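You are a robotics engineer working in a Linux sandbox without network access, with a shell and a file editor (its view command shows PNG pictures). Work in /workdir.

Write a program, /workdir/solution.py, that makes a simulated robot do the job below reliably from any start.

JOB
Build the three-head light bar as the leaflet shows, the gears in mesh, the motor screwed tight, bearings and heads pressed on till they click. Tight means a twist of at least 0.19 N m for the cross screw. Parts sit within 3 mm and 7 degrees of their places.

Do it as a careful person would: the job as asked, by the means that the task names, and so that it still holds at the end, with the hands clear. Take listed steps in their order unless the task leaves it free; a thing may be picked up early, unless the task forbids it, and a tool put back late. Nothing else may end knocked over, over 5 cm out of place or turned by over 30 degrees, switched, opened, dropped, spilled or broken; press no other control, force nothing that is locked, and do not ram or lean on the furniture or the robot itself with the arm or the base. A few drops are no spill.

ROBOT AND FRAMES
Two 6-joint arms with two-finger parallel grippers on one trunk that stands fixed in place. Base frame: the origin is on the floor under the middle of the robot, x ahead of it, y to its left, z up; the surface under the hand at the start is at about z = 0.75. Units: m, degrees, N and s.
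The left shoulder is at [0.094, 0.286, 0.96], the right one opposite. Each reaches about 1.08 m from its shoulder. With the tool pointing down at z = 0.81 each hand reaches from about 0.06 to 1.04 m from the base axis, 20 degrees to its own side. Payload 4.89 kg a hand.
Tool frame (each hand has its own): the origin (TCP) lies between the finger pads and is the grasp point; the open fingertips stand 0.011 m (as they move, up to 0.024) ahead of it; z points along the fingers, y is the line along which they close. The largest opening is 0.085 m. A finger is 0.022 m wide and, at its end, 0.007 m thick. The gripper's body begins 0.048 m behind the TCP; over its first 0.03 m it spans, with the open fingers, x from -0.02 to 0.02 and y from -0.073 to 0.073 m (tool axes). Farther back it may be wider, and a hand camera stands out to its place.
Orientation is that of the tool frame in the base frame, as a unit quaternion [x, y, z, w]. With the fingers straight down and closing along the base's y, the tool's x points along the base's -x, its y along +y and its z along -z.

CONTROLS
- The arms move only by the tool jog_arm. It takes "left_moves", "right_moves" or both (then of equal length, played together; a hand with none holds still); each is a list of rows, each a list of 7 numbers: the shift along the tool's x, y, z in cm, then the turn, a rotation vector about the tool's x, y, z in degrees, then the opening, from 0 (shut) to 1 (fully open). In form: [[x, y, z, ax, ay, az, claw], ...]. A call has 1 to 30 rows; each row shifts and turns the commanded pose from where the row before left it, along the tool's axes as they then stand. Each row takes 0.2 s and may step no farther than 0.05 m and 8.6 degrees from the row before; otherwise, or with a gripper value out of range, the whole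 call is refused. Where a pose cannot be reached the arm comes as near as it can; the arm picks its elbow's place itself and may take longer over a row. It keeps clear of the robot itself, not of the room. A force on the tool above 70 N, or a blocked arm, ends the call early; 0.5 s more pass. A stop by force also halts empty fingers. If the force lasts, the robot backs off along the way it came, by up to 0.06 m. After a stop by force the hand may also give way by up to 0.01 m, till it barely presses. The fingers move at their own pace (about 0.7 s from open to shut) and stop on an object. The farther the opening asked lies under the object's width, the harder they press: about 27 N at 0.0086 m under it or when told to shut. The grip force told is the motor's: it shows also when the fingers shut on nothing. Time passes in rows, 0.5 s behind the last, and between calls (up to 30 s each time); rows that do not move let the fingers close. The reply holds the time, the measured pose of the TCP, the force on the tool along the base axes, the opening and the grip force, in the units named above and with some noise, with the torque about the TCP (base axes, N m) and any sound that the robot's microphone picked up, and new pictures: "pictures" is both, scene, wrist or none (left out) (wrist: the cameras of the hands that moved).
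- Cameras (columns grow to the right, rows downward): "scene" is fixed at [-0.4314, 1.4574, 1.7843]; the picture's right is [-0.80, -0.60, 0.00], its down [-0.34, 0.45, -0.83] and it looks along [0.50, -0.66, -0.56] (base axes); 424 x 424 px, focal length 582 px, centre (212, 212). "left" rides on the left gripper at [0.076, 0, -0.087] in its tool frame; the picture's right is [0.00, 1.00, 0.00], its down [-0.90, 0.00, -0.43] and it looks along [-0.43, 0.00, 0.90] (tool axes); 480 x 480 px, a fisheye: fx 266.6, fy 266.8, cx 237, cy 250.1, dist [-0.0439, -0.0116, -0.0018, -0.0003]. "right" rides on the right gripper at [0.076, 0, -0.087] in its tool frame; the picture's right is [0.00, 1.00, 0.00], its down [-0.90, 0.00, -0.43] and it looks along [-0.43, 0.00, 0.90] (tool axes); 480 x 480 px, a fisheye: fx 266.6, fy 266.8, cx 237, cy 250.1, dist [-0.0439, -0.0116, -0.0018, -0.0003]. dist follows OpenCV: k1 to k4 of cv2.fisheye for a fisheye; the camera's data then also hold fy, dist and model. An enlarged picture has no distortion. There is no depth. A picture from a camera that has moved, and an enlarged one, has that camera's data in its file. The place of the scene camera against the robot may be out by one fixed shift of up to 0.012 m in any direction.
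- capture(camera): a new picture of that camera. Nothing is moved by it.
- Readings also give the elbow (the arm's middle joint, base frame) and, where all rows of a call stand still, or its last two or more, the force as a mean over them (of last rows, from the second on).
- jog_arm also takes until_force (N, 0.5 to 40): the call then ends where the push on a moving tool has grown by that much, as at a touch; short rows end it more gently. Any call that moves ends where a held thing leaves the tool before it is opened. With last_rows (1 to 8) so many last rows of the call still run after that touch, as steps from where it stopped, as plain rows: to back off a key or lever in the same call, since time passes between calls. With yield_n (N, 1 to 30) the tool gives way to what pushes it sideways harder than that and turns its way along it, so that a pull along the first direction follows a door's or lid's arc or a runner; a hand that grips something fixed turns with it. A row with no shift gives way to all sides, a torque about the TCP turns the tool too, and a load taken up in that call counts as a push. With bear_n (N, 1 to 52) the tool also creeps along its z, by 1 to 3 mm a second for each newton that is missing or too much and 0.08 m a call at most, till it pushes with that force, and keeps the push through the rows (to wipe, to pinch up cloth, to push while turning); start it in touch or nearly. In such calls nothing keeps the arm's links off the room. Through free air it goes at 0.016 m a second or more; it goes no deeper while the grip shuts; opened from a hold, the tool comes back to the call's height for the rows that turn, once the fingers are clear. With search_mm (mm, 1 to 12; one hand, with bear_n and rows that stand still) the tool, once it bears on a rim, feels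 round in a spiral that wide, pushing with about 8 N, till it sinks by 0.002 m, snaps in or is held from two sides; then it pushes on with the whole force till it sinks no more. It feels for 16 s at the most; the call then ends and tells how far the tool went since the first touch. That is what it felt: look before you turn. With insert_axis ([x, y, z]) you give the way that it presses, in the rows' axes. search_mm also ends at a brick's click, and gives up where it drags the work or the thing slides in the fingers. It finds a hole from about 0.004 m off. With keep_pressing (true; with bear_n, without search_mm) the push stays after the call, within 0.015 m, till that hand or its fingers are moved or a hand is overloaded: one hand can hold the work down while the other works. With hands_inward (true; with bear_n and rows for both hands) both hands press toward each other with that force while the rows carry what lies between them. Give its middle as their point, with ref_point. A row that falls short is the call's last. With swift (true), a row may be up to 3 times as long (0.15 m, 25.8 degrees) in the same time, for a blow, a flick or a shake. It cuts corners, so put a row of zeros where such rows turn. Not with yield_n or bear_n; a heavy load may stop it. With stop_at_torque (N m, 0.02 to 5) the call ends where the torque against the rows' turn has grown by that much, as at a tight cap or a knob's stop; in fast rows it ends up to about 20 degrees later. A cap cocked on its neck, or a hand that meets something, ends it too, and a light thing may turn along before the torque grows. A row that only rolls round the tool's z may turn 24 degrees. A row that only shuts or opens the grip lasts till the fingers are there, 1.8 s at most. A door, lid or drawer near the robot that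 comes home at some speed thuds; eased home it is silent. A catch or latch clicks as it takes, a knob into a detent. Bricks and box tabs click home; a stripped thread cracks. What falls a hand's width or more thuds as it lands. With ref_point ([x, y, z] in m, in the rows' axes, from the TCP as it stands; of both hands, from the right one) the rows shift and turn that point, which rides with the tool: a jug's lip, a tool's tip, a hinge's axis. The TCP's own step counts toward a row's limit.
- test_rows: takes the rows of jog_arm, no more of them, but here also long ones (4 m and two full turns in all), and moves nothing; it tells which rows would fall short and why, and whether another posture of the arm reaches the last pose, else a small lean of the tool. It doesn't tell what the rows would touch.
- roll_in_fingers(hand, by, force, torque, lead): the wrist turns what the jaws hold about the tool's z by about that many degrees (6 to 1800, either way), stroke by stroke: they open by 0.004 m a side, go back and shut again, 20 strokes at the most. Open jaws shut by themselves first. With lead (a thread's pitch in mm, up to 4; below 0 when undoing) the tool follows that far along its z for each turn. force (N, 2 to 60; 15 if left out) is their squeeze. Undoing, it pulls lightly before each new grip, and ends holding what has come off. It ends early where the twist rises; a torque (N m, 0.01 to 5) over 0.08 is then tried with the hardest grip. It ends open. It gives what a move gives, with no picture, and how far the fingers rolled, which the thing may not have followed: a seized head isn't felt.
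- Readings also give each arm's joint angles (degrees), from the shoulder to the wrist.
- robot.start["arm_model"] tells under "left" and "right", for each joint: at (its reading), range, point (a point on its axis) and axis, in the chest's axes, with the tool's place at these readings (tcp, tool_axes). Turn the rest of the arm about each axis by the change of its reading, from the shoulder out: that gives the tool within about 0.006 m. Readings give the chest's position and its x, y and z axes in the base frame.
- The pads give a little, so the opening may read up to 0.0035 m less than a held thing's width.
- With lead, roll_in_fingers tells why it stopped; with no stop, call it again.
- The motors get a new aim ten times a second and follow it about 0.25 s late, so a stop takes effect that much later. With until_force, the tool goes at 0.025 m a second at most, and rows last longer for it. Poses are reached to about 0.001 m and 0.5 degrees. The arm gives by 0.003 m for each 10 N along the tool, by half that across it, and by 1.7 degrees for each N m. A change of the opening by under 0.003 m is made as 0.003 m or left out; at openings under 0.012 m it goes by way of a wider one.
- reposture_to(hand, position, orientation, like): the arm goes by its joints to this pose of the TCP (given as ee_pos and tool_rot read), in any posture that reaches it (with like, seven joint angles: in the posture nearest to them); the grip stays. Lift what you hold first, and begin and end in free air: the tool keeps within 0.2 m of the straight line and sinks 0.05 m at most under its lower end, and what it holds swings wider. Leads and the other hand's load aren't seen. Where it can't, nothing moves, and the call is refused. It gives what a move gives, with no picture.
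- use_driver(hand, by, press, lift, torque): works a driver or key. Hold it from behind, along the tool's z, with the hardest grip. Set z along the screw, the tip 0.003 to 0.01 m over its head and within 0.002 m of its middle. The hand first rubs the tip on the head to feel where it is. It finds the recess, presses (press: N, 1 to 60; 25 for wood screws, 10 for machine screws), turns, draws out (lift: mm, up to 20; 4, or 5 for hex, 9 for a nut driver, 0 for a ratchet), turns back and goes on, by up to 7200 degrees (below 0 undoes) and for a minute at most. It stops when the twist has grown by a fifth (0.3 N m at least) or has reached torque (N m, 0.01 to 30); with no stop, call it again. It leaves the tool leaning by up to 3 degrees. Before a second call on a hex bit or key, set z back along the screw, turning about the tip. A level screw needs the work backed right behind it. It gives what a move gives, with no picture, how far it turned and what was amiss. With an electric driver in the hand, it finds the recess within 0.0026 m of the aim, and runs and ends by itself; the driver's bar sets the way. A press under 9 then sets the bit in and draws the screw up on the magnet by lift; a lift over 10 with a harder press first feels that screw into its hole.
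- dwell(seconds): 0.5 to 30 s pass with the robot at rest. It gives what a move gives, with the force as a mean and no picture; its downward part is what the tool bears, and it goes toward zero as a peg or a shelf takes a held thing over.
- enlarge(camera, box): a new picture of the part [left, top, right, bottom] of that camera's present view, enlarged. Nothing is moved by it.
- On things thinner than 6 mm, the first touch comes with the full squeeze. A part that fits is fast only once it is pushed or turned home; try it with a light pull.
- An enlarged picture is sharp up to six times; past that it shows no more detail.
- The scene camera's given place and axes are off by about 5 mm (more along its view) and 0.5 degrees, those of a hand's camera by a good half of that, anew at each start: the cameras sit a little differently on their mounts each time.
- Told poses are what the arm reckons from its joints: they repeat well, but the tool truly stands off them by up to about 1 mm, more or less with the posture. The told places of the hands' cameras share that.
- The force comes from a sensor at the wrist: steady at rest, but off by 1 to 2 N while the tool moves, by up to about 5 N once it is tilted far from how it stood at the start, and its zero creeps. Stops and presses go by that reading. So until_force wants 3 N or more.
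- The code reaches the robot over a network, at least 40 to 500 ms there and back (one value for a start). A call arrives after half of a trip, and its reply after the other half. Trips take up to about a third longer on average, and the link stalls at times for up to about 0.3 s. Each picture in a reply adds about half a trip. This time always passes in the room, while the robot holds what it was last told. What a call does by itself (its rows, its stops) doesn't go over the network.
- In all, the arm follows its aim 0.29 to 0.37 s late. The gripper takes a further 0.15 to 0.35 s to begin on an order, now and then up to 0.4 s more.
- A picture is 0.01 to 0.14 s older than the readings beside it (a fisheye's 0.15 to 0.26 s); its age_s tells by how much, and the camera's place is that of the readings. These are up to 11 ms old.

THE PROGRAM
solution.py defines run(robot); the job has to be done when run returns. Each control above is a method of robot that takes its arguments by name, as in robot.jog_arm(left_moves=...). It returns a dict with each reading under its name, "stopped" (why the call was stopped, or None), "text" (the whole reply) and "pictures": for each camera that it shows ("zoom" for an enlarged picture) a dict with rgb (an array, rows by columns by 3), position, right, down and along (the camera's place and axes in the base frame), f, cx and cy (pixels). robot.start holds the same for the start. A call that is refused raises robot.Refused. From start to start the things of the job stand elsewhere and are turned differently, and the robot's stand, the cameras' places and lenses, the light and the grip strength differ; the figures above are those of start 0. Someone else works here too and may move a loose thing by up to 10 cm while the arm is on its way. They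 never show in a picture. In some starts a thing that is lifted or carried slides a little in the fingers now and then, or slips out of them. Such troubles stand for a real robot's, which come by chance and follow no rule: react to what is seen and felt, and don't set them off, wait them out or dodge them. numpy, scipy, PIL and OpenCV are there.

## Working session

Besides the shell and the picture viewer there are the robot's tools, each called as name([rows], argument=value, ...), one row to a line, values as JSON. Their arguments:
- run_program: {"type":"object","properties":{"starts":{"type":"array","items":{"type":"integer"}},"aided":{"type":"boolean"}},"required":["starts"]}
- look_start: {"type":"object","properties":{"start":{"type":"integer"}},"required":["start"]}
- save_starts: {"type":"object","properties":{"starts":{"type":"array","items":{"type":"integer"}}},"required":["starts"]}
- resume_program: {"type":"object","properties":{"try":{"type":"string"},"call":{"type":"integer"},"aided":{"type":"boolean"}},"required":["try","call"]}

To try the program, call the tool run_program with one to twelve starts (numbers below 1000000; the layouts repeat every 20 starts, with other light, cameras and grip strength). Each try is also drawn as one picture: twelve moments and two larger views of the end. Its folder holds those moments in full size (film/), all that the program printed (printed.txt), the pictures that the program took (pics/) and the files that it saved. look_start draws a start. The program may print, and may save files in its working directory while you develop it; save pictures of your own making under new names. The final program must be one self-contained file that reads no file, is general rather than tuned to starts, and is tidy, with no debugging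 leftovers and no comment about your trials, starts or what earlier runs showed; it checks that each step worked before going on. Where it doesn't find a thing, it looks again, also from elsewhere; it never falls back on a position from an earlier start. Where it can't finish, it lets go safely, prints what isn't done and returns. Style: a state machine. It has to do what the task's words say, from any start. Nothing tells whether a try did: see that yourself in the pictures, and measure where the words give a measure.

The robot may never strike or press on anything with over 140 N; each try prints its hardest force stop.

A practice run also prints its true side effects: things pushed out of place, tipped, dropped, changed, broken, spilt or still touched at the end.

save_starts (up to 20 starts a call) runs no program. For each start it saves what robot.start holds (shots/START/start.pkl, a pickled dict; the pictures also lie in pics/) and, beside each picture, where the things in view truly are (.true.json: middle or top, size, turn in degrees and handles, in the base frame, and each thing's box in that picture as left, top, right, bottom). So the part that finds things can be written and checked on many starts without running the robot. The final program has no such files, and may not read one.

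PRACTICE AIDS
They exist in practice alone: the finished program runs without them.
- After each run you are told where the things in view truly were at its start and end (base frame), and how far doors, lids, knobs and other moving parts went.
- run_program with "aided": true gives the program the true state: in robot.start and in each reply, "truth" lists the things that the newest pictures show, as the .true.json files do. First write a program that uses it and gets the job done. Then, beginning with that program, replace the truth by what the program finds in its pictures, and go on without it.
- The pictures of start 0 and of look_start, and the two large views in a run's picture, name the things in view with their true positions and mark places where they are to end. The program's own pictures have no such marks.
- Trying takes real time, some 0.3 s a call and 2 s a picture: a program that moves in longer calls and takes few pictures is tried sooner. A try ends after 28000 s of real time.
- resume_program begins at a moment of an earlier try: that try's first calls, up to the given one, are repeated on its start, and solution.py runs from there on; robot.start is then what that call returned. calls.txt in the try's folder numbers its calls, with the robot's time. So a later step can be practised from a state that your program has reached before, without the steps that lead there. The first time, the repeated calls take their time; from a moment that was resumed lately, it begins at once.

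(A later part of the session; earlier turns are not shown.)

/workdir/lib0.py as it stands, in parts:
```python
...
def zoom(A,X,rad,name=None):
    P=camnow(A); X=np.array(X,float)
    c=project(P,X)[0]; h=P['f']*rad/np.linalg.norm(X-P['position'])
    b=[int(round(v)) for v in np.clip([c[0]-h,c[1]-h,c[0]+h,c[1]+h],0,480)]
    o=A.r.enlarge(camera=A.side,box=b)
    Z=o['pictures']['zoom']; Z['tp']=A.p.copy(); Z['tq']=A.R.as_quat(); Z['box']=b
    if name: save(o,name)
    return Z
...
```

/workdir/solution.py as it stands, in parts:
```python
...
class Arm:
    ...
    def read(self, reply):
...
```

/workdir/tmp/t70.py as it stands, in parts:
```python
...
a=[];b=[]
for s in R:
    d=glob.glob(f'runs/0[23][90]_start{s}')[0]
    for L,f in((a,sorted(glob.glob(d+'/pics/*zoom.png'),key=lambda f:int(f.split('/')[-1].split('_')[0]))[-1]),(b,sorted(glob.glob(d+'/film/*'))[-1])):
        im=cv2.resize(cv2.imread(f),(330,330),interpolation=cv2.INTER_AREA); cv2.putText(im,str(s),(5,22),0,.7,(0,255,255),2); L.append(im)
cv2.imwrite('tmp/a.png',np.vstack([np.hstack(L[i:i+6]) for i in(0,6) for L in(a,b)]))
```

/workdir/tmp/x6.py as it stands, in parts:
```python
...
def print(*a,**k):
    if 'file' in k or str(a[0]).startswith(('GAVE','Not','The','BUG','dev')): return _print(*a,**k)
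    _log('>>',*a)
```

run_program(starts=[73,84,85,86,87,88,89,90,91,92,93])

```text
start 73: the program ran to its end; ended at 1904 s after 767 calls; force stops 0; side effects: none; picture: runs/035_start73/film.png
truly, at the start (base frame, m): short bar chassis middle [0.462, 0.119, 0.783], turned -91.0 degrees; geared spindle middle [0.726, 0.563, 0.785], turned 70.0 degrees; geared spindle middle [0.534, 0.397, 0.785], turned -93.0 degrees; geared spindle middle [0.588, 0.653, 0.785], turned -32.0 degrees; idler gear middle [0.346, 0.244, 0.76], turned 83.0 degrees; motor sleeve middle [0.344, 0.356, 0.763], turned -1.0 degrees; end block middle [0.633, 0.28, 0.768], turned 144.0 degrees; idler gear middle [0.402, 0.546, 0.76], turned -7.0 degrees; motor sleeve middle [0.643, 0.009, 0.763], turned 69.0 degrees; end block middle [0.593, 0.149, 0.768], turned 14.0 degrees; drive motor middle [0.335, 0.506, 0.772], turned 177.0 degrees; ball bearing middle [0.682, 0.475, 0.756], turned -80.0 degrees; beam head middle [0.385, -0.222, 0.77], turned -166.0 degrees; ball bearing middle [0.397, 0.61, 0.756], turned -118.0 degrees; beam head middle [0.436, -0.126, 0.77], turned 126.0 degrees; ball bearing middle [0.537, 0.471, 0.756], turned -170.0 degrees
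truly, at the end (base frame, m): short bar chassis middle [0.462, 0.119, 0.783], turned -91.0 degrees; geared spindle middle [0.462, 0.101, 0.82], turned 57.0 degrees; geared spindle middle [0.46, -0.002, 0.82], turned -91.0 degrees; geared spindle middle [0.464, 0.204, 0.82], turned -26.0 degrees; idler gear middle [0.463, 0.152, 0.805], turned 169.0 degrees; motor sleeve middle [0.427, 0.249, 0.796], turned -82.0 degrees; end block middle [0.466, 0.293, 0.776], turned 89.0 degrees; idler gear middle [0.461, 0.05, 0.805], turned -11.0 degrees; motor sleeve middle [0.501, 0.248, 0.796], turned 70.0 degrees; end block middle [0.459, -0.054, 0.776], turned 89.0 degrees; drive motor middle [0.464, 0.248, 0.817], turned 88.0 degrees; beam head middle [0.464, 0.204, 0.865], turned 168.0 degrees; beam head middle [0.462, 0.101, 0.865], turned 125.0 degrees; beam head middle [0.46, -0.002, 0.865], turned 37.0 degrees; cross screw middle [0.502, 0.248, 0.809], turned -7.0 degrees; cross screw middle [0.428, 0.249, 0.809], turned 74.0 degrees
done: bearing 1 (it clicked)
done: bearing 2 (it clicked)
done: bearing 3 (it clicked)
done: spindle 1 
done: spindle 2 
done: spindle 3 
done: idler 1 
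done: idler 2 
done: sleeve 1 
done: sleeve 2 
done: motor 1 
done: screw 1 
done: screw 2 
done: screw 1 tight (0.64 N m)
done: screw 2 tight (0.80 N m)
done: driver back in its stand 
align: the left arm stopped: stopped in row 10 (left hand): the held thing left the tool; the commanded pose is now the measured one
done: head 1 (it clicked)
done: head 2 (it clicked)
done: head 3 (it clicked)
done: end block 1 
done: end block 2 
The light bar is built.

start 84: the program ran to its end; ended at 1402 s after 696 calls; force stops 0; side effects: none; picture: runs/035_start84/film.png
truly, at the start (base frame, m): short bar chassis middle [0.555, 0.183, 0.783], turned -89.0 degrees; geared spindle middle [0.376, 0.502, 0.785], turned -78.0 degrees; geared spindle middle [0.735, 0.672, 0.785], turned -2.0 degrees; geared spindle middle [0.822, 0.512, 0.785], turned -12.0 degrees; idler gear middle [0.423, 0.35, 0.76], turned 169.0 degrees; motor sleeve middle [0.659, 0.199, 0.763], turned 126.0 degrees; end block middle [0.71, 0.272, 0.768], turned -85.0 degrees; idler gear middle [0.366, 0.268, 0.76], turned -166.0 degrees; motor sleeve middle [0.364, 0.065, 0.763], turned 19.0 degrees; end block middle [0.734, 0.129, 0.768], turned 33.0 degrees; drive motor middle [0.485, 0.537, 0.772], turned -64.0 degrees; ball bearing middle [0.718, 0.354, 0.756], turned 104.0 degrees; beam head middle [0.444, 0.225, 0.77], turned 176.0 degrees; ball bearing middle [0.731, 0.483, 0.756], turned -62.0 degrees; beam head middle [0.507, -0.278, 0.77], turned -115.0 degrees; ball bearing middle [0.45, 0.415, 0.756], turned -50.0 degrees
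truly, at the end (base frame, m): short bar chassis middle [0.555, 0.183, 0.783], turned -89.0 degrees; geared spindle middle [0.552, 0.269, 0.82], turned -72.0 degrees; geared spindle middle [0.555, 0.165, 0.82], turned -7.0 degrees; geared spindle middle [0.558, 0.062, 0.82], turned -7.0 degrees; idler gear middle [0.556, 0.113, 0.805], turned 172.0 degrees; motor sleeve middle [0.589, 0.313, 0.796], turned 129.0 degrees; end block middle [0.55, 0.357, 0.776], turned -88.0 degrees; idler gear middle [0.554, 0.217, 0.805], turned -89.0 degrees; motor sleeve middle [0.515, 0.311, 0.796], turned -70.0 degrees; end block middle [0.559, 0.01, 0.776], turned 91.0 degrees; drive motor middle [0.552, 0.312, 0.817], turned -89.0 degrees; beam head middle [0.555, 0.165, 0.865], turned 178.0 degrees; beam head middle [0.552, 0.269, 0.865], turned -53.0 degrees; beam head middle [0.558, 0.062, 0.865], turned -96.0 degrees; cross screw middle [0.589, 0.314, 0.809], turned -99.0 degrees; cross screw middle [0.515, 0.312, 0.809], turned 19.0 degrees
done: bearing 1 (it clicked)
done: bearing 2 (it clicked)
done: bearing 3 (it clicked)
done: spindle 1 
done: spindle 2 
done: spindle 3 
done: idler 1 
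done: idler 2 
done: sleeve 1 
done: sleeve 2 
done: motor 1 
done: screw 1 
seat: the screw does not go in
done: screw 2 
done: screw 1 tight (0.73 N m)
done: screw 2 tight (0.71 N m)
done: driver back in its stand 
done: head 1 (it clicked)
done: head 2 (it clicked)
done: head 3 (it clicked)
done: end block 1 
done: end block 2 
The light bar is built.

start 85: the program ran to its end; ended at 2330 s after 955 calls; force stops 0; side effects: none; picture: runs/035_start85/film.png
truly, at the start (base frame, m): short bar chassis middle [0.484, 0.096, 0.783], turned -88.0 degrees; geared spindle middle [0.515, 0.379, 0.785], turned 112.0 degrees; geared spindle middle [0.377, 0.487, 0.785], turned 5.0 degrees; geared spindle middle [0.491, 0.504, 0.785], turned 26.0 degrees; idler gear middle [0.357, 0.268, 0.76], turned 22.0 degrees; motor sleeve middle [0.578, 0.054, 0.763], turned -115.0 degrees; end block middle [0.683, 0.194, 0.768], turned 69.0 degrees; idler gear middle [0.369, 0.158, 0.76], turned -78.0 degrees; motor sleeve middle [0.319, -0.023, 0.763], turned 97.0 degrees; end block middle [0.372, 0.053, 0.768], turned -8.0 degrees; drive motor middle [0.398, 0.387, 0.772], turned -2.0 degrees; ball bearing middle [0.695, 0.335, 0.756], turned 48.0 degrees; beam head middle [0.366, -0.19, 0.77], turned 14.0 degrees; ball bearing middle [0.59, -0.001, 0.756], turned -117.0 degrees; beam head middle [0.606, -0.32, 0.77], turned -52.0 degrees; ball bearing middle [0.702, 0.443, 0.756], turned 111.0 degrees
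truly, at the end (base frame, m): short bar chassis middle [0.484, 0.096, 0.783], turned -88.0 degrees; geared spindle middle [0.481, 0.182, 0.82], turned 43.0 degrees; geared spindle middle [0.485, 0.079, 0.82], turned 11.0 degrees; geared spindle middle [0.489, -0.025, 0.82], turned 11.0 degrees; idler gear middle [0.483, 0.13, 0.805], turned -69.0 degrees; motor sleeve middle [0.516, 0.227, 0.796], turned -123.0 degrees; end block middle [0.477, 0.27, 0.776], turned 92.0 degrees; idler gear middle [0.488, 0.027, 0.805], turned -88.0 degrees; motor sleeve middle [0.442, 0.224, 0.796], turned -151.0 degrees; end block middle [0.491, -0.077, 0.776], turned 92.0 degrees; drive motor middle [0.479, 0.226, 0.817], turned -88.0 degrees; beam head middle [0.481, 0.182, 0.865], turned 36.0 degrees; beam head middle [0.489, -0.025, 0.865], turned 0.0 degrees; beam head middle [0.485, 0.079, 0.865], turned -60.0 degrees; cross screw middle [0.516, 0.227, 0.809], turned -48.0 degrees; cross screw middle [0.442, 0.224, 0.809], turned -48.0 degrees
done: bearing 1 (it clicked)
done: bearing 2 (it clicked)
align: the right arm stopped: stopped in row 4 (right hand): the held thing left the tool; the commanded pose is now the measured one
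done: bearing 3 (it clicked)
align: the left arm stopped: stopped in row 8 (left hand): the held thing left the tool; the commanded pose is now the measured one
done: spindle 1 
done: spindle 2 
done: spindle 3 
done: idler 1 
done: idler 2 
done: sleeve 1 
done: sleeve 2 
done: motor 1 
done: screw 1 
done: screw 2 
tighten: the screw is not tight yet
done: screw 1 tight (0.67 N m)
done: screw 2 tight (0.70 N m)
done: driver back in its stand 
done: head 1 (it clicked)
done: head 2 (it clicked)
done: head 3 (it clicked)
align: the left arm stopped: stopped in row 5 (left hand): the held thing left the tool; the commanded pose is now the measured one
done: end block 1 
fetch: the end block is not where it was
done: end block 2 
The light bar is built.

start 86: the program ran to its end; ended at 1633 s after 726 calls; force stops 0; side effects: none; picture: runs/035_start86/film.png
truly, at the start (base frame, m): short bar chassis middle [0.595, 0.05, 0.783], turned -90.0 degrees; geared spindle middle [0.855, 0.332, 0.785], turned 157.0 degrees; geared spindle middle [0.624, 0.486, 0.785], turned 90.0 degrees; geared spindle middle [0.776, 0.158, 0.785], turned -27.0 degrees; idler gear middle [0.444, 0.243, 0.76], turned -65.0 degrees; motor sleeve middle [0.498, -0.044, 0.763], turned 77.0 degrees; end block middle [0.799, -0.023, 0.768], turned -24.0 degrees; idler gear middle [0.485, 0.333, 0.76], turned -97.0 degrees; motor sleeve middle [0.634, -0.188, 0.763], turned 33.0 degrees; end block middle [0.703, -0.073, 0.768], turned -16.0 degrees; drive motor middle [0.557, 0.339, 0.772], turned 4.0 degrees; ball bearing middle [0.428, -0.05, 0.756], turned -51.0 degrees; beam head middle [0.453, -0.232, 0.77], turned -158.0 degrees; ball bearing middle [0.513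, 0.431, 0.756], turned 30.0 degrees; beam head middle [0.537, -0.447, 0.77], turned -83.0 degrees; ball bearing middle [0.616, 0.299, 0.756], turned 64.0 degrees
truly, at the end (base frame, m): short bar chassis middle [0.595, 0.05, 0.783], turned -90.0 degrees; geared spindle middle [0.595, 0.032, 0.82], turned 155.0 degrees; geared spindle middle [0.595, -0.071, 0.82], turned 90.0 degrees; geared spindle middle [0.595, 0.135, 0.82], turned -25.0 degrees; idler gear middle [0.595, 0.084, 0.805], turned 10.0 degrees; motor sleeve middle [0.558, 0.179, 0.796], turned 16.0 degrees; end block middle [0.595, 0.224, 0.776], turned -90.0 degrees; idler gear middle [0.595, -0.019, 0.805], turned -150.0 degrees; motor sleeve middle [0.632, 0.18, 0.796], turned 33.0 degrees; end block middle [0.595, -0.124, 0.776], turned 90.0 degrees; drive motor middle [0.595, 0.179, 0.817], turned -90.0 degrees; beam head middle [0.595, 0.135, 0.865], turned 152.0 degrees; beam head middle [0.595, -0.071, 0.865], turned -33.0 degrees; beam head middle [0.595, 0.032, 0.865], turned 70.0 degrees; cross screw middle [0.558, 0.18, 0.809], turned 127.0 degrees; cross screw middle [0.632, 0.18, 0.809], turned 129.0 degrees
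done: bearing 1 (it clicked)
align: the left arm stopped: stopped in row 12 (left hand): the held thing left the tool; the commanded pose is now the measured one
done: bearing 2 (it clicked)
done: bearing 3 (it clicked)
done: spindle 1 
done: spindle 2 
done: spindle 3 
done: idler 1 
done: idler 2 
done: sleeve 1 
done: sleeve 2 
done: motor 1 
done: screw 1 
done: screw 2 
done: screw 1 tight (0.63 N m)
done: screw 2 tight (0.67 N m)
done: driver back in its stand 
done: head 1 (it clicked)
done: head 2 (it clicked)
done: head 3 (it clicked)
done: end block 1 
done: end block 2 
The light bar is built.

start 87: the program ran to its end; ended at 1596 s after 669 calls; force stops 0; side effects: none; picture: runs/035_start87/film.png
truly, at the start (base frame, m): short bar chassis middle [0.532, 0.307, 0.783], turned 87.0 degrees; geared spindle middle [0.66, 0.622, 0.791], turned -90.0 degrees; geared spindle middle [0.53, 0.723, 0.785], turned -137.0 degrees; geared spindle middle [0.741, 0.473, 0.785], turned 14.0 degrees; idler gear middle [0.412, 0.367, 0.76], turned -126.0 degrees; motor sleeve middle [0.377, 0.451, 0.763], turned -14.0 degrees; end block middle [0.73, 0.341, 0.768], turned 91.0 degrees; idler gear middle [0.365, 0.185, 0.76], turned 16.0 degrees; motor sleeve middle [0.767, 0.257, 0.763], turned 108.0 degrees; end block middle [0.56, 0.052, 0.768], turned 58.0 degrees; drive motor middle [0.432, 0.616, 0.772], turned -22.0 degrees; ball bearing middle [0.424, 0.485, 0.756], turned 169.0 degrees; beam head middle [0.698, 0.19, 0.77], turned -146.0 degrees; ball bearing middle [0.703, 0.256, 0.756], turned -158.0 degrees; beam head middle [0.63, -0.184, 0.77], turned 49.0 degrees; ball bearing middle [0.575, 0.617, 0.756], turned -27.0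 degrees
truly, at the end (base frame, m): short bar chassis middle [0.532, 0.307, 0.783], turned 87.0 degrees; geared spindle middle [0.534, 0.325, 0.82], turned -92.0 degrees; geared spindle middle [0.538, 0.428, 0.82], turned -142.0 degrees; geared spindle middle [0.529, 0.221, 0.82], turned 3.0 degrees; idler gear middle [0.531, 0.273, 0.805], turned 148.0 degrees; motor sleeve middle [0.489, 0.179, 0.796], turned -18.0 degrees; end block middle [0.524, 0.133, 0.776], turned 87.0 degrees; idler gear middle [0.536, 0.376, 0.805], turned 7.0 degrees; motor sleeve middle [0.563, 0.176, 0.796], turned -155.0 degrees; end block middle [0.541, 0.48, 0.776], turned 87.0 degrees; drive motor middle [0.526, 0.178, 0.817], turned 87.0 degrees; beam head middle [0.529, 0.221, 0.865], turned -149.0 degrees; beam head middle [0.534, 0.325, 0.865], turned 46.0 degrees; beam head middle [0.538, 0.428, 0.865], turned -176.0 degrees; cross screw middle [0.563, 0.176, 0.809], turned 69.0 degrees; cross screw middle [0.489, 0.179, 0.809], turned 51.0 degrees
fetch: the fingers missed the bearing
done: bearing 1 (it clicked)
done: bearing 2 (it clicked)
done: bearing 3 (it clicked)
done: spindle 1 
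done: spindle 2 
done: spindle 3 
done: idler 1 
done: idler 2 
done: sleeve 1 
done: sleeve 2 
done: motor 1 
done: screw 1 
done: screw 2 
done: screw 1 tight (0.72 N m)
done: screw 2 tight (0.93 N m)
done: driver back in its stand 
done: head 1 (it clicked)
done: head 2 (it clicked)
done: head 3 (it clicked)
done: end block 1 
done: end block 2 
The light bar is built.

start 88: the program ran to its end; ended at 1432 s after 667 calls; force stops 0; side effects: none; picture: runs/035_start88/film.png
truly, at the start (base frame, m): short bar chassis middle [0.595, 0.25, 0.783], turned -90.0 degrees; geared spindle middle [0.754, 0.346, 0.785], turned 53.0 degrees; geared spindle middle [0.565, 0.695, 0.785], turned -97.0 degrees; geared spindle middle [0.804, 0.559, 0.785], turned 5.0 degrees; idler gear middle [0.623, 0.6, 0.76], turned 137.0 degrees; motor sleeve middle [0.644, 0.477, 0.763], turned 28.0 degrees; end block middle [0.787, 0.091, 0.768], turned -32.0 degrees; idler gear middle [0.481, 0.343, 0.76], turned 1.0 degrees; motor sleeve middle [0.505, 0.252, 0.763], turned -7.0 degrees; end block middle [0.448, 0.195, 0.768], turned 72.0 degrees; drive motor middle [0.522, 0.507, 0.772], turned -17.0 degrees; ball bearing middle [0.429, 0.582, 0.756], turned -120.0 degrees; beam head middle [0.505, -0.111, 0.77], turned -85.0 degrees; ball bearing middle [0.715, 0.194, 0.756], turned 173.0 degrees; beam head middle [0.554, -0.002, 0.77], turned 73.0 degrees; ball bearing middle [0.705, 0.705, 0.756], turned 160.0 degrees
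truly, at the end (base frame, m): short bar chassis middle [0.595, 0.25, 0.783], turned -90.0 degrees; geared spindle middle [0.595, 0.335, 0.82], turned 57.0 degrees; geared spindle middle [0.595, 0.129, 0.82], turned -106.0 degrees; geared spindle middle [0.595, 0.232, 0.82], turned -8.0 degrees; idler gear middle [0.595, 0.283, 0.805], turned 70.0 degrees; motor sleeve middle [0.632, 0.379, 0.796], turned 28.0 degrees; end block middle [0.595, 0.076, 0.776], turned -90.0 degrees; idler gear middle [0.595, 0.18, 0.805], turned -10.0 degrees; motor sleeve middle [0.558, 0.379, 0.796], turned 83.0 degrees; end block middle [0.595, 0.423, 0.776], turned 90.0 degrees; drive motor middle [0.595, 0.379, 0.817], turned -90.0 degrees; beam head middle [0.595, 0.232, 0.865], turned -85.0 degrees; beam head middle [0.595, 0.129, 0.865], turned 73.0 degrees; beam head middle [0.595, 0.335, 0.865], turned -84.0 degrees; cross screw middle [0.632, 0.379, 0.809], turned 140.0 degrees; cross screw middle [0.558, 0.379, 0.809], turned -56.0 degrees
done: bearing 1 (it clicked)
done: bearing 2 (it clicked)
done: bearing 3 (it clicked)
done: spindle 1 
done: spindle 2 
done: spindle 3 
done: idler 1 
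done: idler 2 
done: sleeve 1 
done: sleeve 2 
done: motor 1 
done: screw 1 
done: screw 2 
done: screw 1 tight (0.79 N m)
done: screw 2 tight (0.66 N m)
done: driver back in its stand 
done: head 1 (it clicked)
done: head 2 (it clicked)
done: head 3 (it clicked)
done: end block 1 
done: end block 2 
The light bar is built.

start 89: the program ran to its end; ended at 1267 s after 655 calls; force stops 0; side effects: none; picture: runs/035_start89/film.png
truly, at the start (base frame, m): short bar chassis middle [0.495, 0.138, 0.783], turned -90.0 degrees; geared spindle middle [0.383, 0.584, 0.785], turned 92.0 degrees; geared spindle middle [0.753, 0.405, 0.785], turned -3.0 degrees; geared spindle middle [0.654, 0.24, 0.785], turned -169.0 degrees; idler gear middle [0.347, 0.056, 0.76], turned 57.0 degrees; motor sleeve middle [0.611, 0.064, 0.763], turned -98.0 degrees; end block middle [0.414, -0.034, 0.768], turned 178.0 degrees; idler gear middle [0.372, 0.238, 0.76], turned 33.0 degrees; motor sleeve middle [0.635, 0.168, 0.763], turned 71.0 degrees; end block middle [0.682, 0.013, 0.768], turned 162.0 degrees; drive motor middle [0.359, 0.457, 0.772], turned -145.0 degrees; ball bearing middle [0.754, 0.488, 0.756], turned -121.0 degrees; beam head middle [0.517, -0.095, 0.77], turned 3.0 degrees; ball bearing middle [0.708, 0.565, 0.756], turned -30.0 degrees; beam head middle [0.512, -0.263, 0.77], turned -167.0 degrees; ball bearing middle [0.441, 0.381, 0.756], turned -73.0 degrees
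truly, at the end (base frame, m): short bar chassis middle [0.495, 0.138, 0.783], turned -90.0 degrees; geared spindle middle [0.495, 0.016, 0.82], turned 91.0 degrees; geared spindle middle [0.495, 0.119, 0.82], turned -8.0 degrees; geared spindle middle [0.495, 0.223, 0.82], turned -171.0 degrees; idler gear middle [0.495, 0.068, 0.805], turned 70.0 degrees; motor sleeve middle [0.457, 0.267, 0.796], turned -17.0 degrees; end block middle [0.495, -0.036, 0.776], turned -90.0 degrees; idler gear middle [0.494, 0.172, 0.805], turned -50.0 degrees; motor sleeve middle [0.532, 0.267, 0.796], turned 72.0 degrees; end block middle [0.494, 0.311, 0.776], turned 90.0 degrees; drive motor middle [0.494, 0.267, 0.817], turned 90.0 degrees; beam head middle [0.495, 0.016, 0.865], turned 3.0 degrees; beam head middle [0.495, 0.223, 0.865], turned -147.0 degrees; beam head middle [0.495, 0.119, 0.865], turned -25.0 degrees; cross screw middle [0.532, 0.267, 0.809], turned -106.0 degrees; cross screw middle [0.458, 0.267, 0.809], turned -108.0 degrees
done: bearing 1 (it clicked)
done: bearing 2 (it clicked)
done: bearing 3 (it clicked)
done: spindle 1 
done: spindle 2 
done: spindle 3 
done: idler 1 
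done: idler 2 
done: sleeve 1 
done: sleeve 2 
done: motor 1 
done: screw 1 
done: screw 2 
done: screw 1 tight (0.75 N m)
done: screw 2 tight (0.62 N m)
done: driver back in its stand 
done: head 1 (it clicked)
done: head 2 (it clicked)
done: head 3 (it clicked)
done: end block 1 
done: end block 2 
The light bar is built.

start 90: the program ran to its end; ended at 1307 s after 659 calls; force stops 0; side effects: none; picture: runs/035_start90/film.png
truly, at the start (base frame, m): short bar chassis middle [0.488, 0.163, 0.783], turned -87.0 degrees; geared spindle middle [0.423, 0.568, 0.785], turned -93.0 degrees; geared spindle middle [0.793, 0.4, 0.785], turned -144.0 degrees; geared spindle middle [0.519, 0.532, 0.785], turned -144.0 degrees; idler gear middle [0.482, 0.439, 0.76], turned 108.0 degrees; motor sleeve middle [0.398, 0.076, 0.763], turned -7.0 degrees; end block middle [0.674, 0.278, 0.768], turned 132.0 degrees; idler gear middle [0.337, 0.208, 0.76], turned 116.0 degrees; motor sleeve middle [0.579, 0.278, 0.763], turned -99.0 degrees; end block middle [0.632, 0.15, 0.768], turned -58.0 degrees; drive motor middle [0.352, 0.447, 0.772], turned 92.0 degrees; ball bearing middle [0.691, 0.423, 0.756], turned -50.0 degrees; beam head middle [0.652, 0.067, 0.77], turned 165.0 degrees; ball bearing middle [0.684, 0.371, 0.756], turned -107.0 degrees; beam head middle [0.426, -0.233, 0.77], turned 20.0 degrees; ball bearing middle [0.596, 0.614, 0.756], turned 139.0 degrees
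truly, at the end (base frame, m): short bar chassis middle [0.488, 0.163, 0.783], turned -87.0 degrees; geared spindle middle [0.494, 0.042, 0.82], turned -104.0 degrees; geared spindle middle [0.484, 0.248, 0.82], turned -136.0 degrees; geared spindle middle [0.489, 0.146, 0.82], turned -136.0 degrees; idler gear middle [0.487, 0.197, 0.805], turned 33.0 degrees; motor sleeve middle [0.444, 0.291, 0.796], turned 85.0 degrees; end block middle [0.48, 0.337, 0.776], turned 93.0 degrees; idler gear middle [0.492, 0.094, 0.805], turned 112.0 degrees; motor sleeve middle [0.518, 0.294, 0.796], turned -99.0 degrees; end block middle [0.496, -0.01, 0.776], turned -87.0 degrees; drive motor middle [0.482, 0.293, 0.817], turned -88.0 degrees; beam head middle [0.484, 0.248, 0.865], turned 38.0 degrees; beam head middle [0.489, 0.146, 0.865], turned 23.0 degrees; beam head middle [0.494, 0.042, 0.865], turned -17.0 degrees; cross screw middle [0.445, 0.291, 0.809], turned -104.0 degrees; cross screw middle [0.519, 0.294, 0.809], turned -53.0 degrees
done: bearing 1 (it clicked)
done: bearing 2 (it clicked)
done: bearing 3 (it clicked)
done: spindle 1 
done: spindle 2 
done: spindle 3 
done: idler 1 
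done: idler 2 
done: sleeve 1 
done: sleeve 2 
done: motor 1 
done: screw 1 
done: screw 2 
done: screw 1 tight (0.72 N m)
done: screw 2 tight (0.71 N m)
done: driver back in its stand 
done: head 1 (it clicked)
done: head 2 (it clicked)
done: head 3 (it clicked)
done: end block 1 
done: end block 2 
The light bar is built.

start 91: the program ran to its end; ended at 1414 s after 673 calls; force stops 0; side effects: none; picture: runs/035_start91/film.png
truly, at the start (base frame, m): short bar chassis middle [0.545, 0.05, 0.783], turned -90.0 degrees; geared spindle middle [0.504, 0.322, 0.785], turned 158.0 degrees; geared spindle middle [0.502, 0.461, 0.785], turned 102.0 degrees; geared spindle middle [0.631, 0.293, 0.791], turned -52.0 degrees; idler gear middle [0.656, 0.098, 0.76], turned -71.0 degrees; motor sleeve middle [0.456, 0.002, 0.763], turned -105.0 degrees; end block middle [0.725, 0.069, 0.768], turned -173.0 degrees; idler gear middle [0.43, 0.095, 0.76], turned 83.0 degrees; motor sleeve middle [0.44, -0.209, 0.763], turned -4.0 degrees; end block middle [0.664, -0.092, 0.768], turned -152.0 degrees; drive motor middle [0.378, 0.188, 0.772], turned -161.0 degrees; ball bearing middle [0.791, 0.365, 0.756], turned -13.0 degrees; beam head middle [0.574, -0.328, 0.77], turned -171.0 degrees; ball bearing middle [0.739, 0.205, 0.756], turned -102.0 degrees; beam head middle [0.505, -0.242, 0.77], turned 65.0 degrees; ball bearing middle [0.777, 0.288, 0.756], turned -12.0 degrees
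truly, at the end (base frame, m): short bar chassis middle [0.545, 0.05, 0.783], turned -90.0 degrees; geared spindle middle [0.545, -0.071, 0.82], turned -139.0 degrees; geared spindle middle [0.546, 0.136, 0.82], turned 107.0 degrees; geared spindle middle [0.545, 0.032, 0.82], turned -57.0 degrees; idler gear middle [0.545, 0.084, 0.805], turned -50.0 degrees; motor sleeve middle [0.582, 0.179, 0.796], turned -105.0 degrees; end block middle [0.545, 0.224, 0.776], turned 90.0 degrees; idler gear middle [0.545, -0.019, 0.805], turned 50.0 degrees; motor sleeve middle [0.508, 0.18, 0.796], turned -65.0 degrees; end block middle [0.545, -0.123, 0.776], turned -90.0 degrees; drive motor middle [0.545, 0.179, 0.817], turned 90.0 degrees; beam head middle [0.545, 0.032, 0.865], turned -121.0 degrees; beam head middle [0.546, 0.136, 0.865], turned 15.0 degrees; beam head middle [0.545, -0.071, 0.865], turned 114.0 degrees; cross screw middle [0.508, 0.18, 0.809], turned 113.0 degrees; cross screw middle [0.582, 0.18, 0.809], turned 140.0 degrees
done: bearing 1 (it clicked)
done: bearing 2 (it clicked)
done: bearing 3 (it clicked)
done: spindle 1 
done: spindle 2 
done: spindle 3 
done: idler 1 
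done: idler 2 
done: sleeve 1 
done: sleeve 2 
done: motor 1 
done: screw 1 
done: screw 2 
done: screw 1 tight (0.70 N m)
done: screw 2 tight (0.79 N m)
done: driver back in its stand 
done: head 1 (it clicked)
done: head 2 (it clicked)
done: head 3 (it clicked)
done: end block 1 
done: end block 2 
The light bar is built.

start 92: the program ran to its end; ended at 1337 s after 665 calls; force stops 0; side effects: none; picture: runs/035_start92/film.png
truly, at the start (base frame, m): short bar chassis middle [0.592, 0.19, 0.783], turned -94.0 degrees; geared spindle middle [0.884, 0.461, 0.785], turned -27.0 degrees; geared spindle middle [0.687, 0.539, 0.791], turned -67.0 degrees; geared spindle middle [0.773, 0.44, 0.785], turned -69.0 degrees; idler gear middle [0.589, 0.446, 0.76], turned -92.0 degrees; motor sleeve middle [0.43, 0.4, 0.763], turned -86.0 degrees; end block middle [0.777, 0.305, 0.768], turned -58.0 degrees; idler gear middle [0.451, 0.3, 0.76], turned 131.0 degrees; motor sleeve middle [0.684, -0.032, 0.763], turned -83.0 degrees; end block middle [0.754, 0.14, 0.768], turned -2.0 degrees; drive motor middle [0.502, 0.473, 0.772], turned 166.0 degrees; ball bearing middle [0.493, 0.135, 0.756], turned -173.0 degrees; beam head middle [0.81, 0.181, 0.77], turned -85.0 degrees; ball bearing middle [0.526, 0.585, 0.756], turned -100.0 degrees; beam head middle [0.626, -0.184, 0.77], turned 112.0 degrees; ball bearing middle [0.579, 0.666, 0.756], turned -12.0 degrees
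truly, at the end (base frame, m): short bar chassis middle [0.593, 0.19, 0.783], turned -94.0 degrees; geared spindle middle [0.591, 0.173, 0.82], turned -29.0 degrees; geared spindle middle [0.584, 0.069, 0.82], turned -61.0 degrees; geared spindle middle [0.599, 0.275, 0.82], turned -61.0 degrees; idler gear middle [0.587, 0.121, 0.805], turned -94.0 degrees; motor sleeve middle [0.565, 0.322, 0.796], turned 1.0 degrees; end block middle [0.605, 0.363, 0.776], turned -94.0 degrees; idler gear middle [0.595, 0.224, 0.805], turned 46.0 degrees; end block middle [0.58, 0.017, 0.776], turned -94.0 degrees; drive motor middle [0.602, 0.319, 0.817], turned 85.0 degrees; beam head middle [0.584, 0.069, 0.865], turned -90.0 degrees; beam head middle [0.591, 0.173, 0.865], turned 108.0 degrees; beam head middle [0.599, 0.275, 0.865], turned 88.0 degrees; cross screw middle [0.565, 0.322, 0.809], turned 8.0 degrees; cross screw middle [0.639, 0.317, 0.809], turned 93.0 degrees; cross screwdriver middle [0.763, -0.008, 0.851], turned -74.0 degrees
done: bearing 1 (it clicked)
done: bearing 2 (it clicked)
done: bearing 3 (it clicked)
done: spindle 1 
done: spindle 2 
done: spindle 3 
done: idler 1 
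done: idler 2 
done: sleeve 1 
done: sleeve 2 
done: motor 1 
done: screw 1 
done: screw 2 
done: screw 1 tight (0.66 N m)
done: screw 2 tight (0.61 N m)
done: driver back in its stand 
done: head 1 (it clicked)
done: head 2 (it clicked)
done: head 3 (it clicked)
done: end block 1 
done: end block 2 
The light bar is built.

start 93: the program ran to its end; ended at 1779 s after 885 calls; force stops 0; side effects: none; picture: runs/035_start93/film.png
truly, at the start (base frame, m): short bar chassis middle [0.462, 0.119, 0.783], turned -91.0 degrees; geared spindle middle [0.726, 0.563, 0.785], turned 70.0 degrees; geared spindle middle [0.534, 0.397, 0.785], turned -93.0 degrees; geared spindle middle [0.588, 0.653, 0.785], turned -32.0 degrees; idler gear middle [0.346, 0.244, 0.76], turned 83.0 degrees; motor sleeve middle [0.344, 0.356, 0.763], turned -1.0 degrees; end block middle [0.633, 0.28, 0.768], turned 144.0 degrees; idler gear middle [0.402, 0.546, 0.76], turned -7.0 degrees; motor sleeve middle [0.643, 0.009, 0.763], turned 69.0 degrees; end block middle [0.593, 0.149, 0.768], turned 14.0 degrees; drive motor middle [0.335, 0.506, 0.772], turned 177.0 degrees; ball bearing middle [0.682, 0.475, 0.756], turned -80.0 degrees; beam head middle [0.385, -0.222, 0.77], turned -166.0 degrees; ball bearing middle [0.397, 0.61, 0.756], turned -118.0 degrees; beam head middle [0.436, -0.126, 0.77], turned 126.0 degrees; ball bearing middle [0.537, 0.471, 0.756], turned -170.0 degrees
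truly, at the end (base frame, m): short bar chassis middle [0.462, 0.119, 0.783], turned -91.0 degrees; geared spindle middle [0.46, -0.002, 0.82], turned 72.0 degrees; geared spindle middle [0.462, 0.101, 0.82], turned -91.0 degrees; geared spindle middle [0.464, 0.204, 0.82], turned -41.0 degrees; idler gear middle [0.461, 0.049, 0.805], turned 89.0 degrees; motor sleeve middle [0.428, 0.249, 0.796], turned -104.0 degrees; end block middle [0.466, 0.292, 0.776], turned 89.0 degrees; idler gear middle [0.463, 0.152, 0.805], turned 69.0 degrees; motor sleeve middle [0.502, 0.247, 0.796], turned 69.0 degrees; end block middle [0.459, -0.054, 0.776], turned 89.0 degrees; drive motor middle [0.465, 0.248, 0.817], turned 88.0 degrees; beam head middle [0.46, -0.002, 0.865], turned -167.0 degrees; beam head middle [0.462, 0.101, 0.865], turned 125.0 degrees; beam head middle [0.464, 0.204, 0.865], turned 57.0 degrees; cross screw middle [0.428, 0.249, 0.809], turned 53.0 degrees; cross screw middle [0.502, 0.248, 0.809], turned -1.0 degrees
done: bearing 1 (it clicked)
align: the left arm stopped: stopped in row 1 (left hand): the held thing left the tool; the commanded pose is now the measured one
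align: the left arm stopped: stopped in row 5 (left hand): the held thing left the tool; the commanded pose is now the measured one
done: bearing 2 (it clicked)
align: the left arm stopped: stopped in row 5 (left hand): the held thing left the tool; the commanded pose is now the measured one
done: bearing 3 (it clicked)
done: spindle 1 
done: spindle 2 
done: spindle 3 
done: idler 1 
done: idler 2 
done: sleeve 1 
done: sleeve 2 
done: motor 1 
align: the screw does not sit in the fingers as it should
align: the screw does not sit in the fingers as it should
done: screw 1 
done: screw 2 
done: screw 1 tight (0.64 N m)
done: screw 2 tight (0.80 N m)
done: driver back in its stand 
done: head 1 (it clicked)
done: head 2 (it clicked)
done: head 3 (it clicked)
done: end block 1 
done: end block 2 
The light bar is built.
```

```bash
cd /workdir; cmp solution.py tmp/final_035.py && cmp solution.py runs/035_start93/solution.py && echo "file = tested file"; grep -n -i "open(\|pickle\|truth\|trial\|debug" solution.py; python3 - <<'E'
s=open('/workdir/tmp/t70.py').read()
R={73:'462 119 -91|462 101 57,460 -2 -91,464 204 -26|463 152 169,461 50 -11|427 249,501 248|466 293 89,459 -54 89|464 248 88|464 204,462 101,460 -2|502 248,428 249',
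84:'555 183 -89|552 269 -72,555 165 -7,558 62 -7|556 113 172,554 217 -89|589 313,515 311|550 357 -88,559 10 91|552 312 -89|555 165,552 269,558 62|589 314,515 312',
85:'484 96 -88|481 182 43,485 79 11,489 -25 11|483 130 -69,488 27 -88|516 227,442 224|477 270 92,491 -77 92|479 226 -88|481 182,489 -25,485 79|516 227,442 224',
86:'595 50 -90|595 32 155,595 -71 90,595 135 -25|595 84 10,595 -19 -150|558 179,632 180|595 224 -90,595 -124 90|595 179 -90|595 135,595 -71,595 32|558 180,632 180',
87:'532 307 87|534 325 -92,538 428 -142,529 221 3|531 273 148,536 376 7|489 179,563 176|524 133 87,541 480 87|526 178 87|529 221,534 325,538 428|563 176,489 179',
88:'595 250 -90|595 335 57,595 129 -106,595 232 -8|595 283 70,595 180 -10|632 379,558 379|595 76 -90,595 423 90|595 379 -90|595 232,595 129,595 335|632 379,558 379',
89:'495 138 -90|495 16 91,495 119 -8,495 223 -171|495 68 70,494 172 -50|457 267,532 267|495 -36 -90,494 311 90|494 267 90|495 16,495 223,495 119|532 267,458 267',
90:'488 163 -87|494 42 -104,484 248 -136,489 146 -136|487 197 33,492 94 112|444 291,518 294|480 337 93,496 -10 -87|482 293 -88|484 248,489 146,494 42|445 291,519 294',
91:'545 50 -90|545 -71 -139,546 136 107,545 32 -57|545 84 -50,545 -19 50|582 179,508 180|545 224 90,545 -123 -90|545 179 90|545 32,546 136,545 -71|508 180,582 180',
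92:'593 190 -94|591 173 -29,584 69 -61,599 275 -61|587 121 -94,595 224 46|565 322|605 363 -94,580 17 -94|602 319 85|584 69,591 173,599 275|565 322,639 317',
93:'462 119 -91|460 -2 72,462 101 -91,464 204 -41|461 49 89,463 152 69|428 249,502 247|466 292 89,459 -54 89|465 248 88|460 -2,462 101,464 204|428 249,502 248'}
import numpy as np,glob,cv2
body=s[s.index('S=[(-85'):].replace('0[23][90]_start','035_start').replace("cv2.imwrite(","a.append(a[0]*0); b.append(b[0]*0); cv2.imwrite(")
exec(body)
E
cat runs/035_*/printed.txt | grep -v "^done\|is built" | sed 's/the \(left\|right\) arm stopped.*: the held/the held/; s/; the comm.*//' | sort | uniq -c; cat runs/035_*/printed.txt | grep -o "([0-9.]* N m)" | sort | sed -n '1p;$p'; cat runs/035_*/printed.txt | grep -c clicked
```

```text
file = tested file
444:    def place(trial):
445:        frame, cameras = arrange(trial)
459:    def misses(trial, seen):
460:        frame = place(trial)
73 worst offset 1.1 mm, worst turn/tooth phase 10.0 deg
84 worst offset 2.0 mm, worst turn/tooth phase 10.0 deg
85 worst offset 1.6 mm, worst turn/tooth phase 10.0 deg
86 worst offset 1.0 mm, worst turn/tooth phase 10.0 deg
87 worst offset 1.8 mm, worst turn/tooth phase 10.0 deg
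88 worst offset 0.5 mm, worst turn/tooth phase 10.0 deg
89 worst offset 1.1 mm, worst turn/tooth phase 10.0 deg
90 worst offset 1.4 mm, worst turn/tooth phase 10.0 deg
91 worst offset 1.4 mm, worst turn/tooth phase 10.0 deg
92 worst offset 1.2 mm, worst turn/tooth phase 10.0 deg
93 worst offset 1.1 mm, worst turn/tooth phase 10.0 deg
      8 align: the held thing left the tool
      2 align: the screw does not sit in the fingers as it should
      1 fetch: the end block is not where it was
      1 fetch: the fingers missed the bearing
      1 seat: the screw does not go in
      1 tighten: the screw is not tight yet
(0.61 N m)
(0.93 N m)
66
```

View /workdir/tmp/a.png

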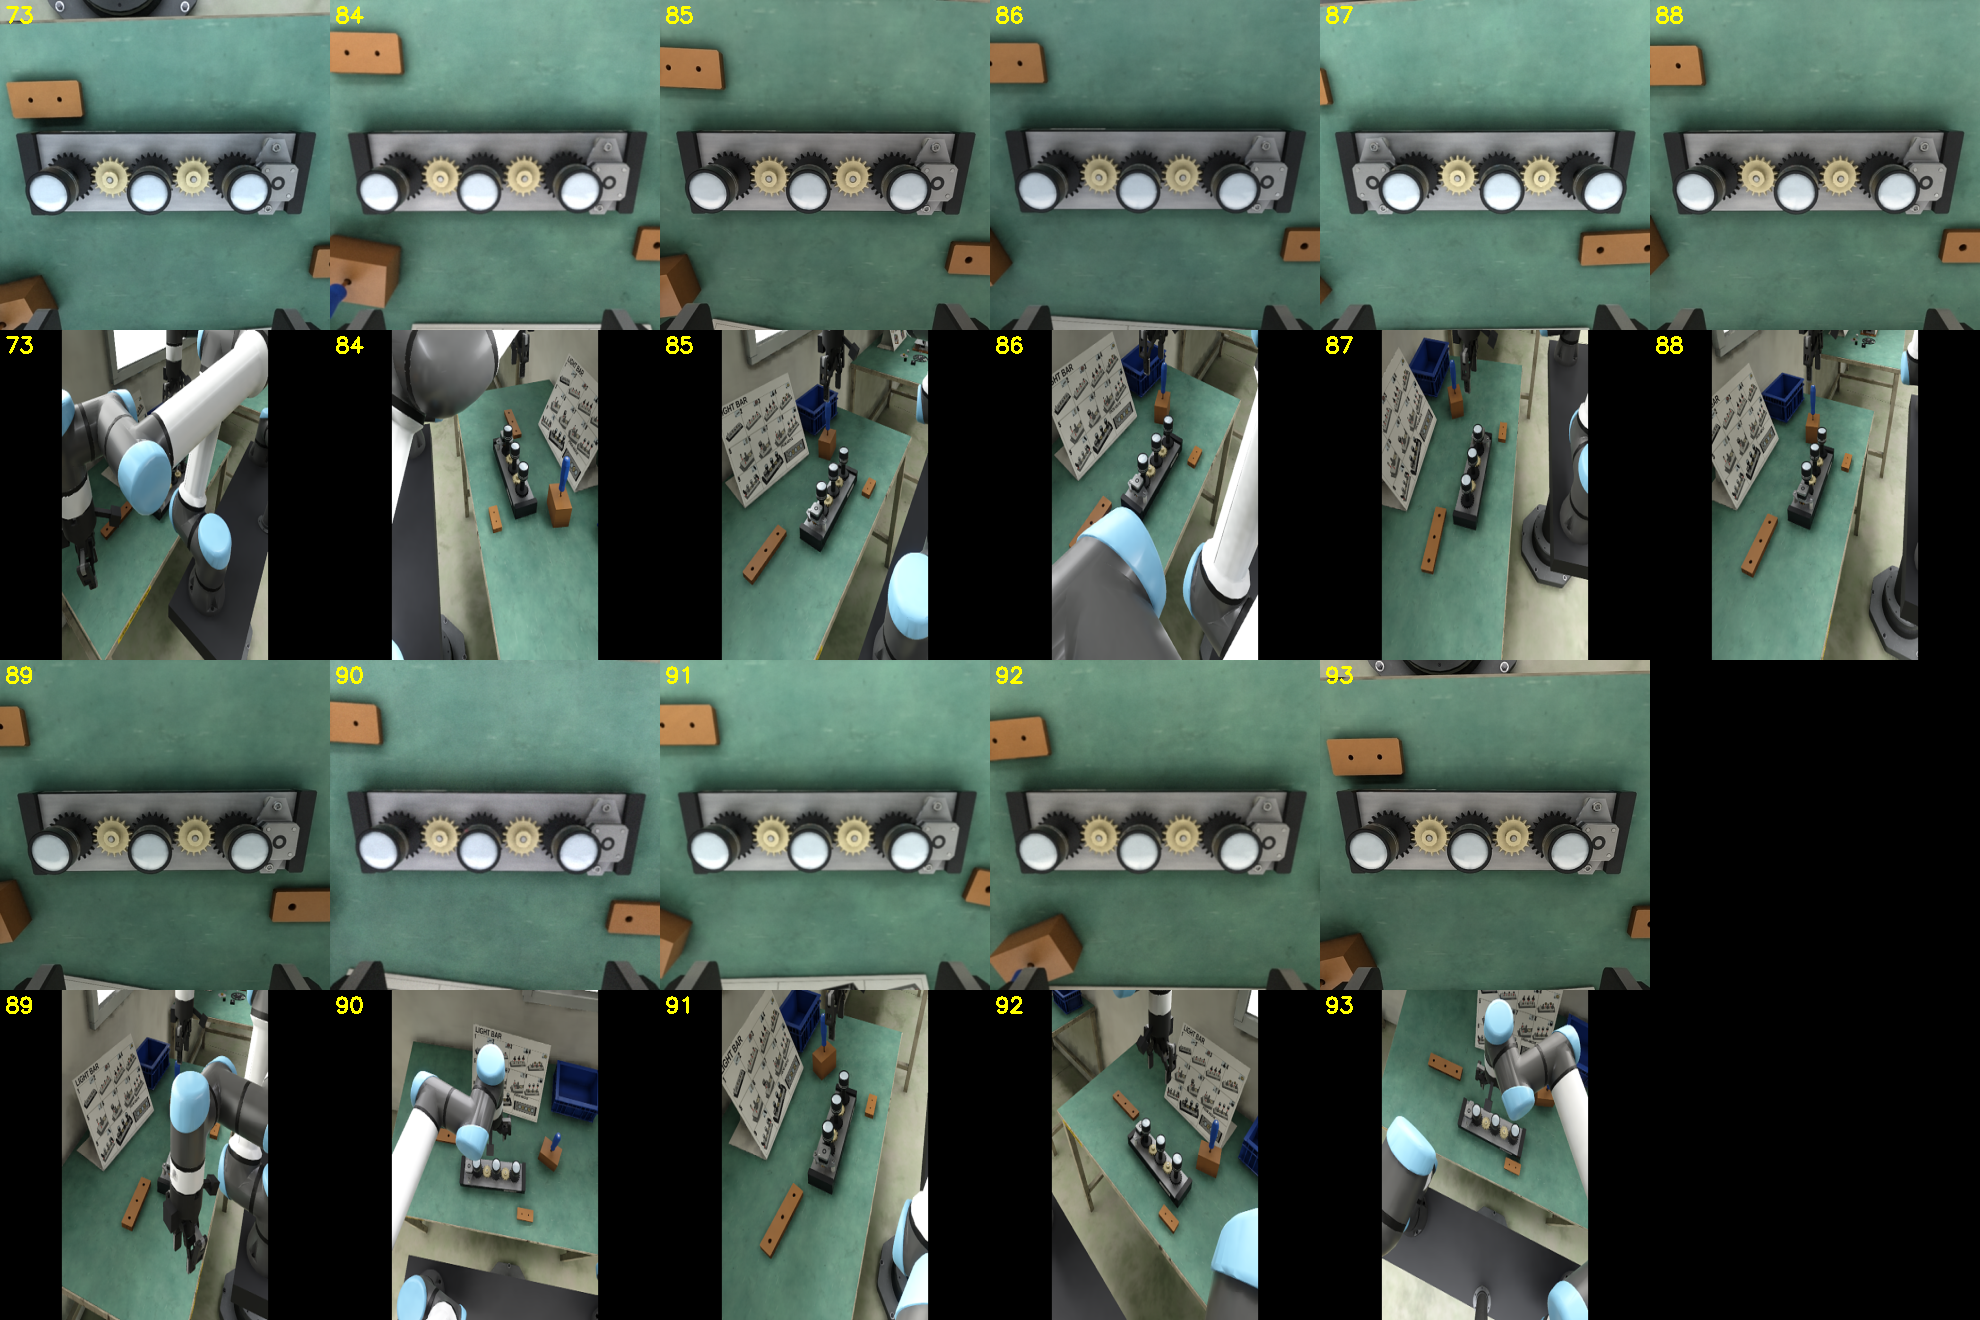

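```bash
cd /workdir; python3 - <<'E'
import numpy as np,glob,cv2
# chassis | spindles | idlers | blocks and motor (true turns)
R={73:(-91,(57,-91,-26),(169,-11),(89,89,88)),84:(-89,(-72,-7,-7),(172,-89),(-88,91,-89)),85:(-88,(43,11,11),(-69,-88),(92,92,-88)),86:(-90,(155,90,-25),(10,-150),(-90,90,-90)),87:(87,(-92,-142,3),(148,7),(87,87,87)),88:(-90,(57,-106,-8),(70,-10),(-90,90,-90)),89:(-90,(91,-8,-171),(70,-50),(-90,90,90)),90:(-87,(-104,-136,-136),(33,112),(93,-87,-88)),91:(-90,(-139,107,-57),(-50,50),(90,-90,90)),92:(-94,(-29,-61,-61),(-94,46),(-94,-94,85)),93:(-91,(72,-91,-41),(89,69),(89,89,88))}
for i,(n,per) in enumerate((('spindles',360/22),('idlers',20),('blocks, motor',180)),1):
    print(n,'worst turn against the chassis',round(max(abs((y-r[0]+per/2)%per-per/2) for r in R.values() for y in r[i]),1))
ims=[]
for s in (84,88,90,93):
    im=cv2.imread(sorted(glob.glob(f'runs/035_start{s}/pics/*zoom.png'),key=lambda f:int(f.split('/')[-1].split('_')[0]))[-1]); h=len(im)
    ims.append(cv2.resize((255*(im[int(.43*h):int(.64*h),int(.15*h):int(.8*h)]/255)**.7).astype(np.uint8),(1000,320),interpolation=cv2.INTER_CUBIC))
cv2.imwrite('tmp/a.png',np.vstack(ims))
E
```

```text
spindles worst turn against the chassis 2.2
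idlers worst turn against the chassis 1.0
blocks, motor worst turn against the chassis 1.0
```

View /workdir/tmp/a.png

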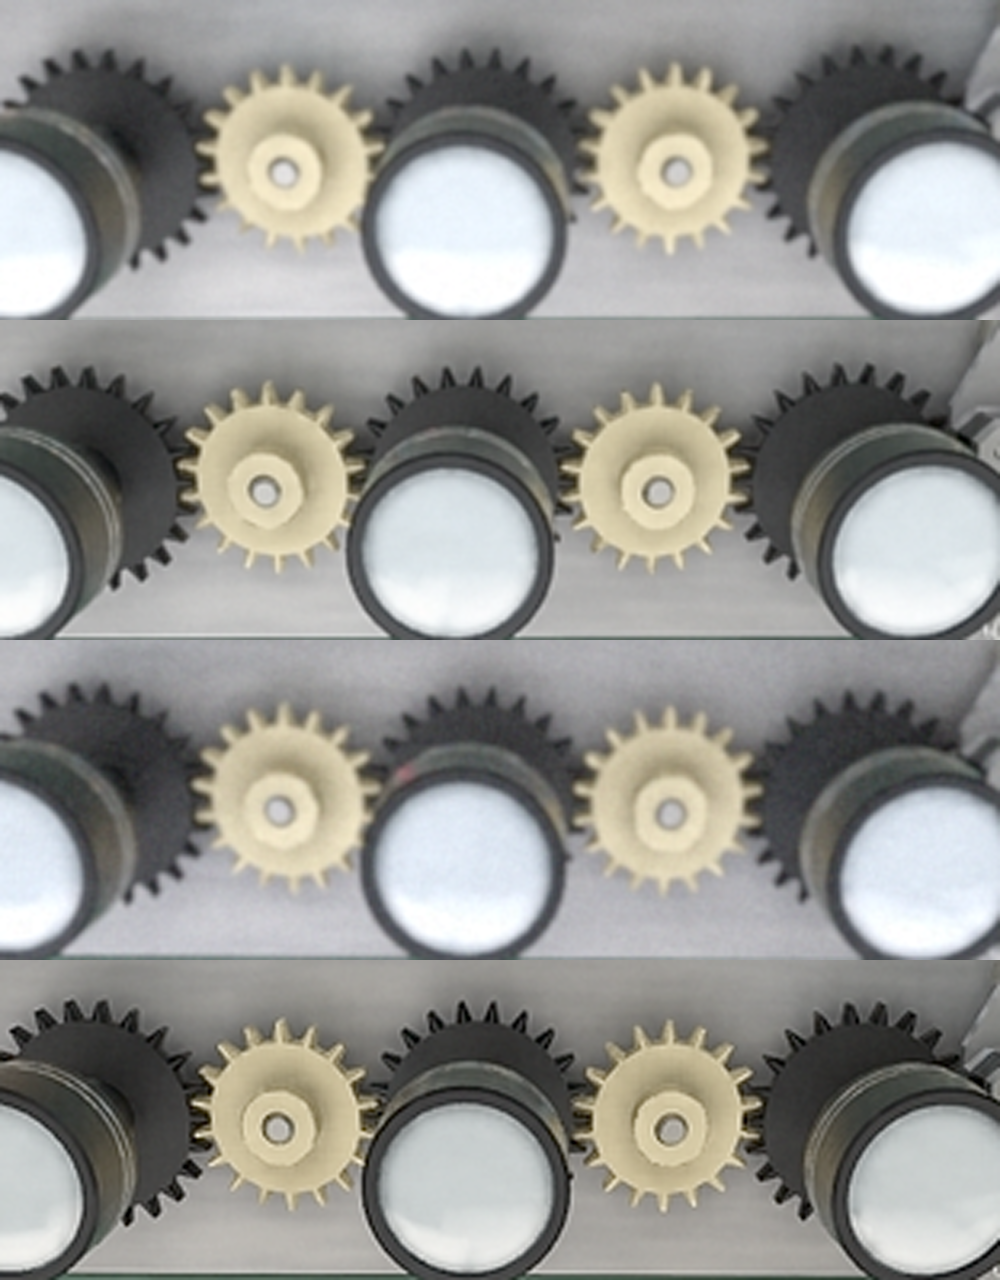

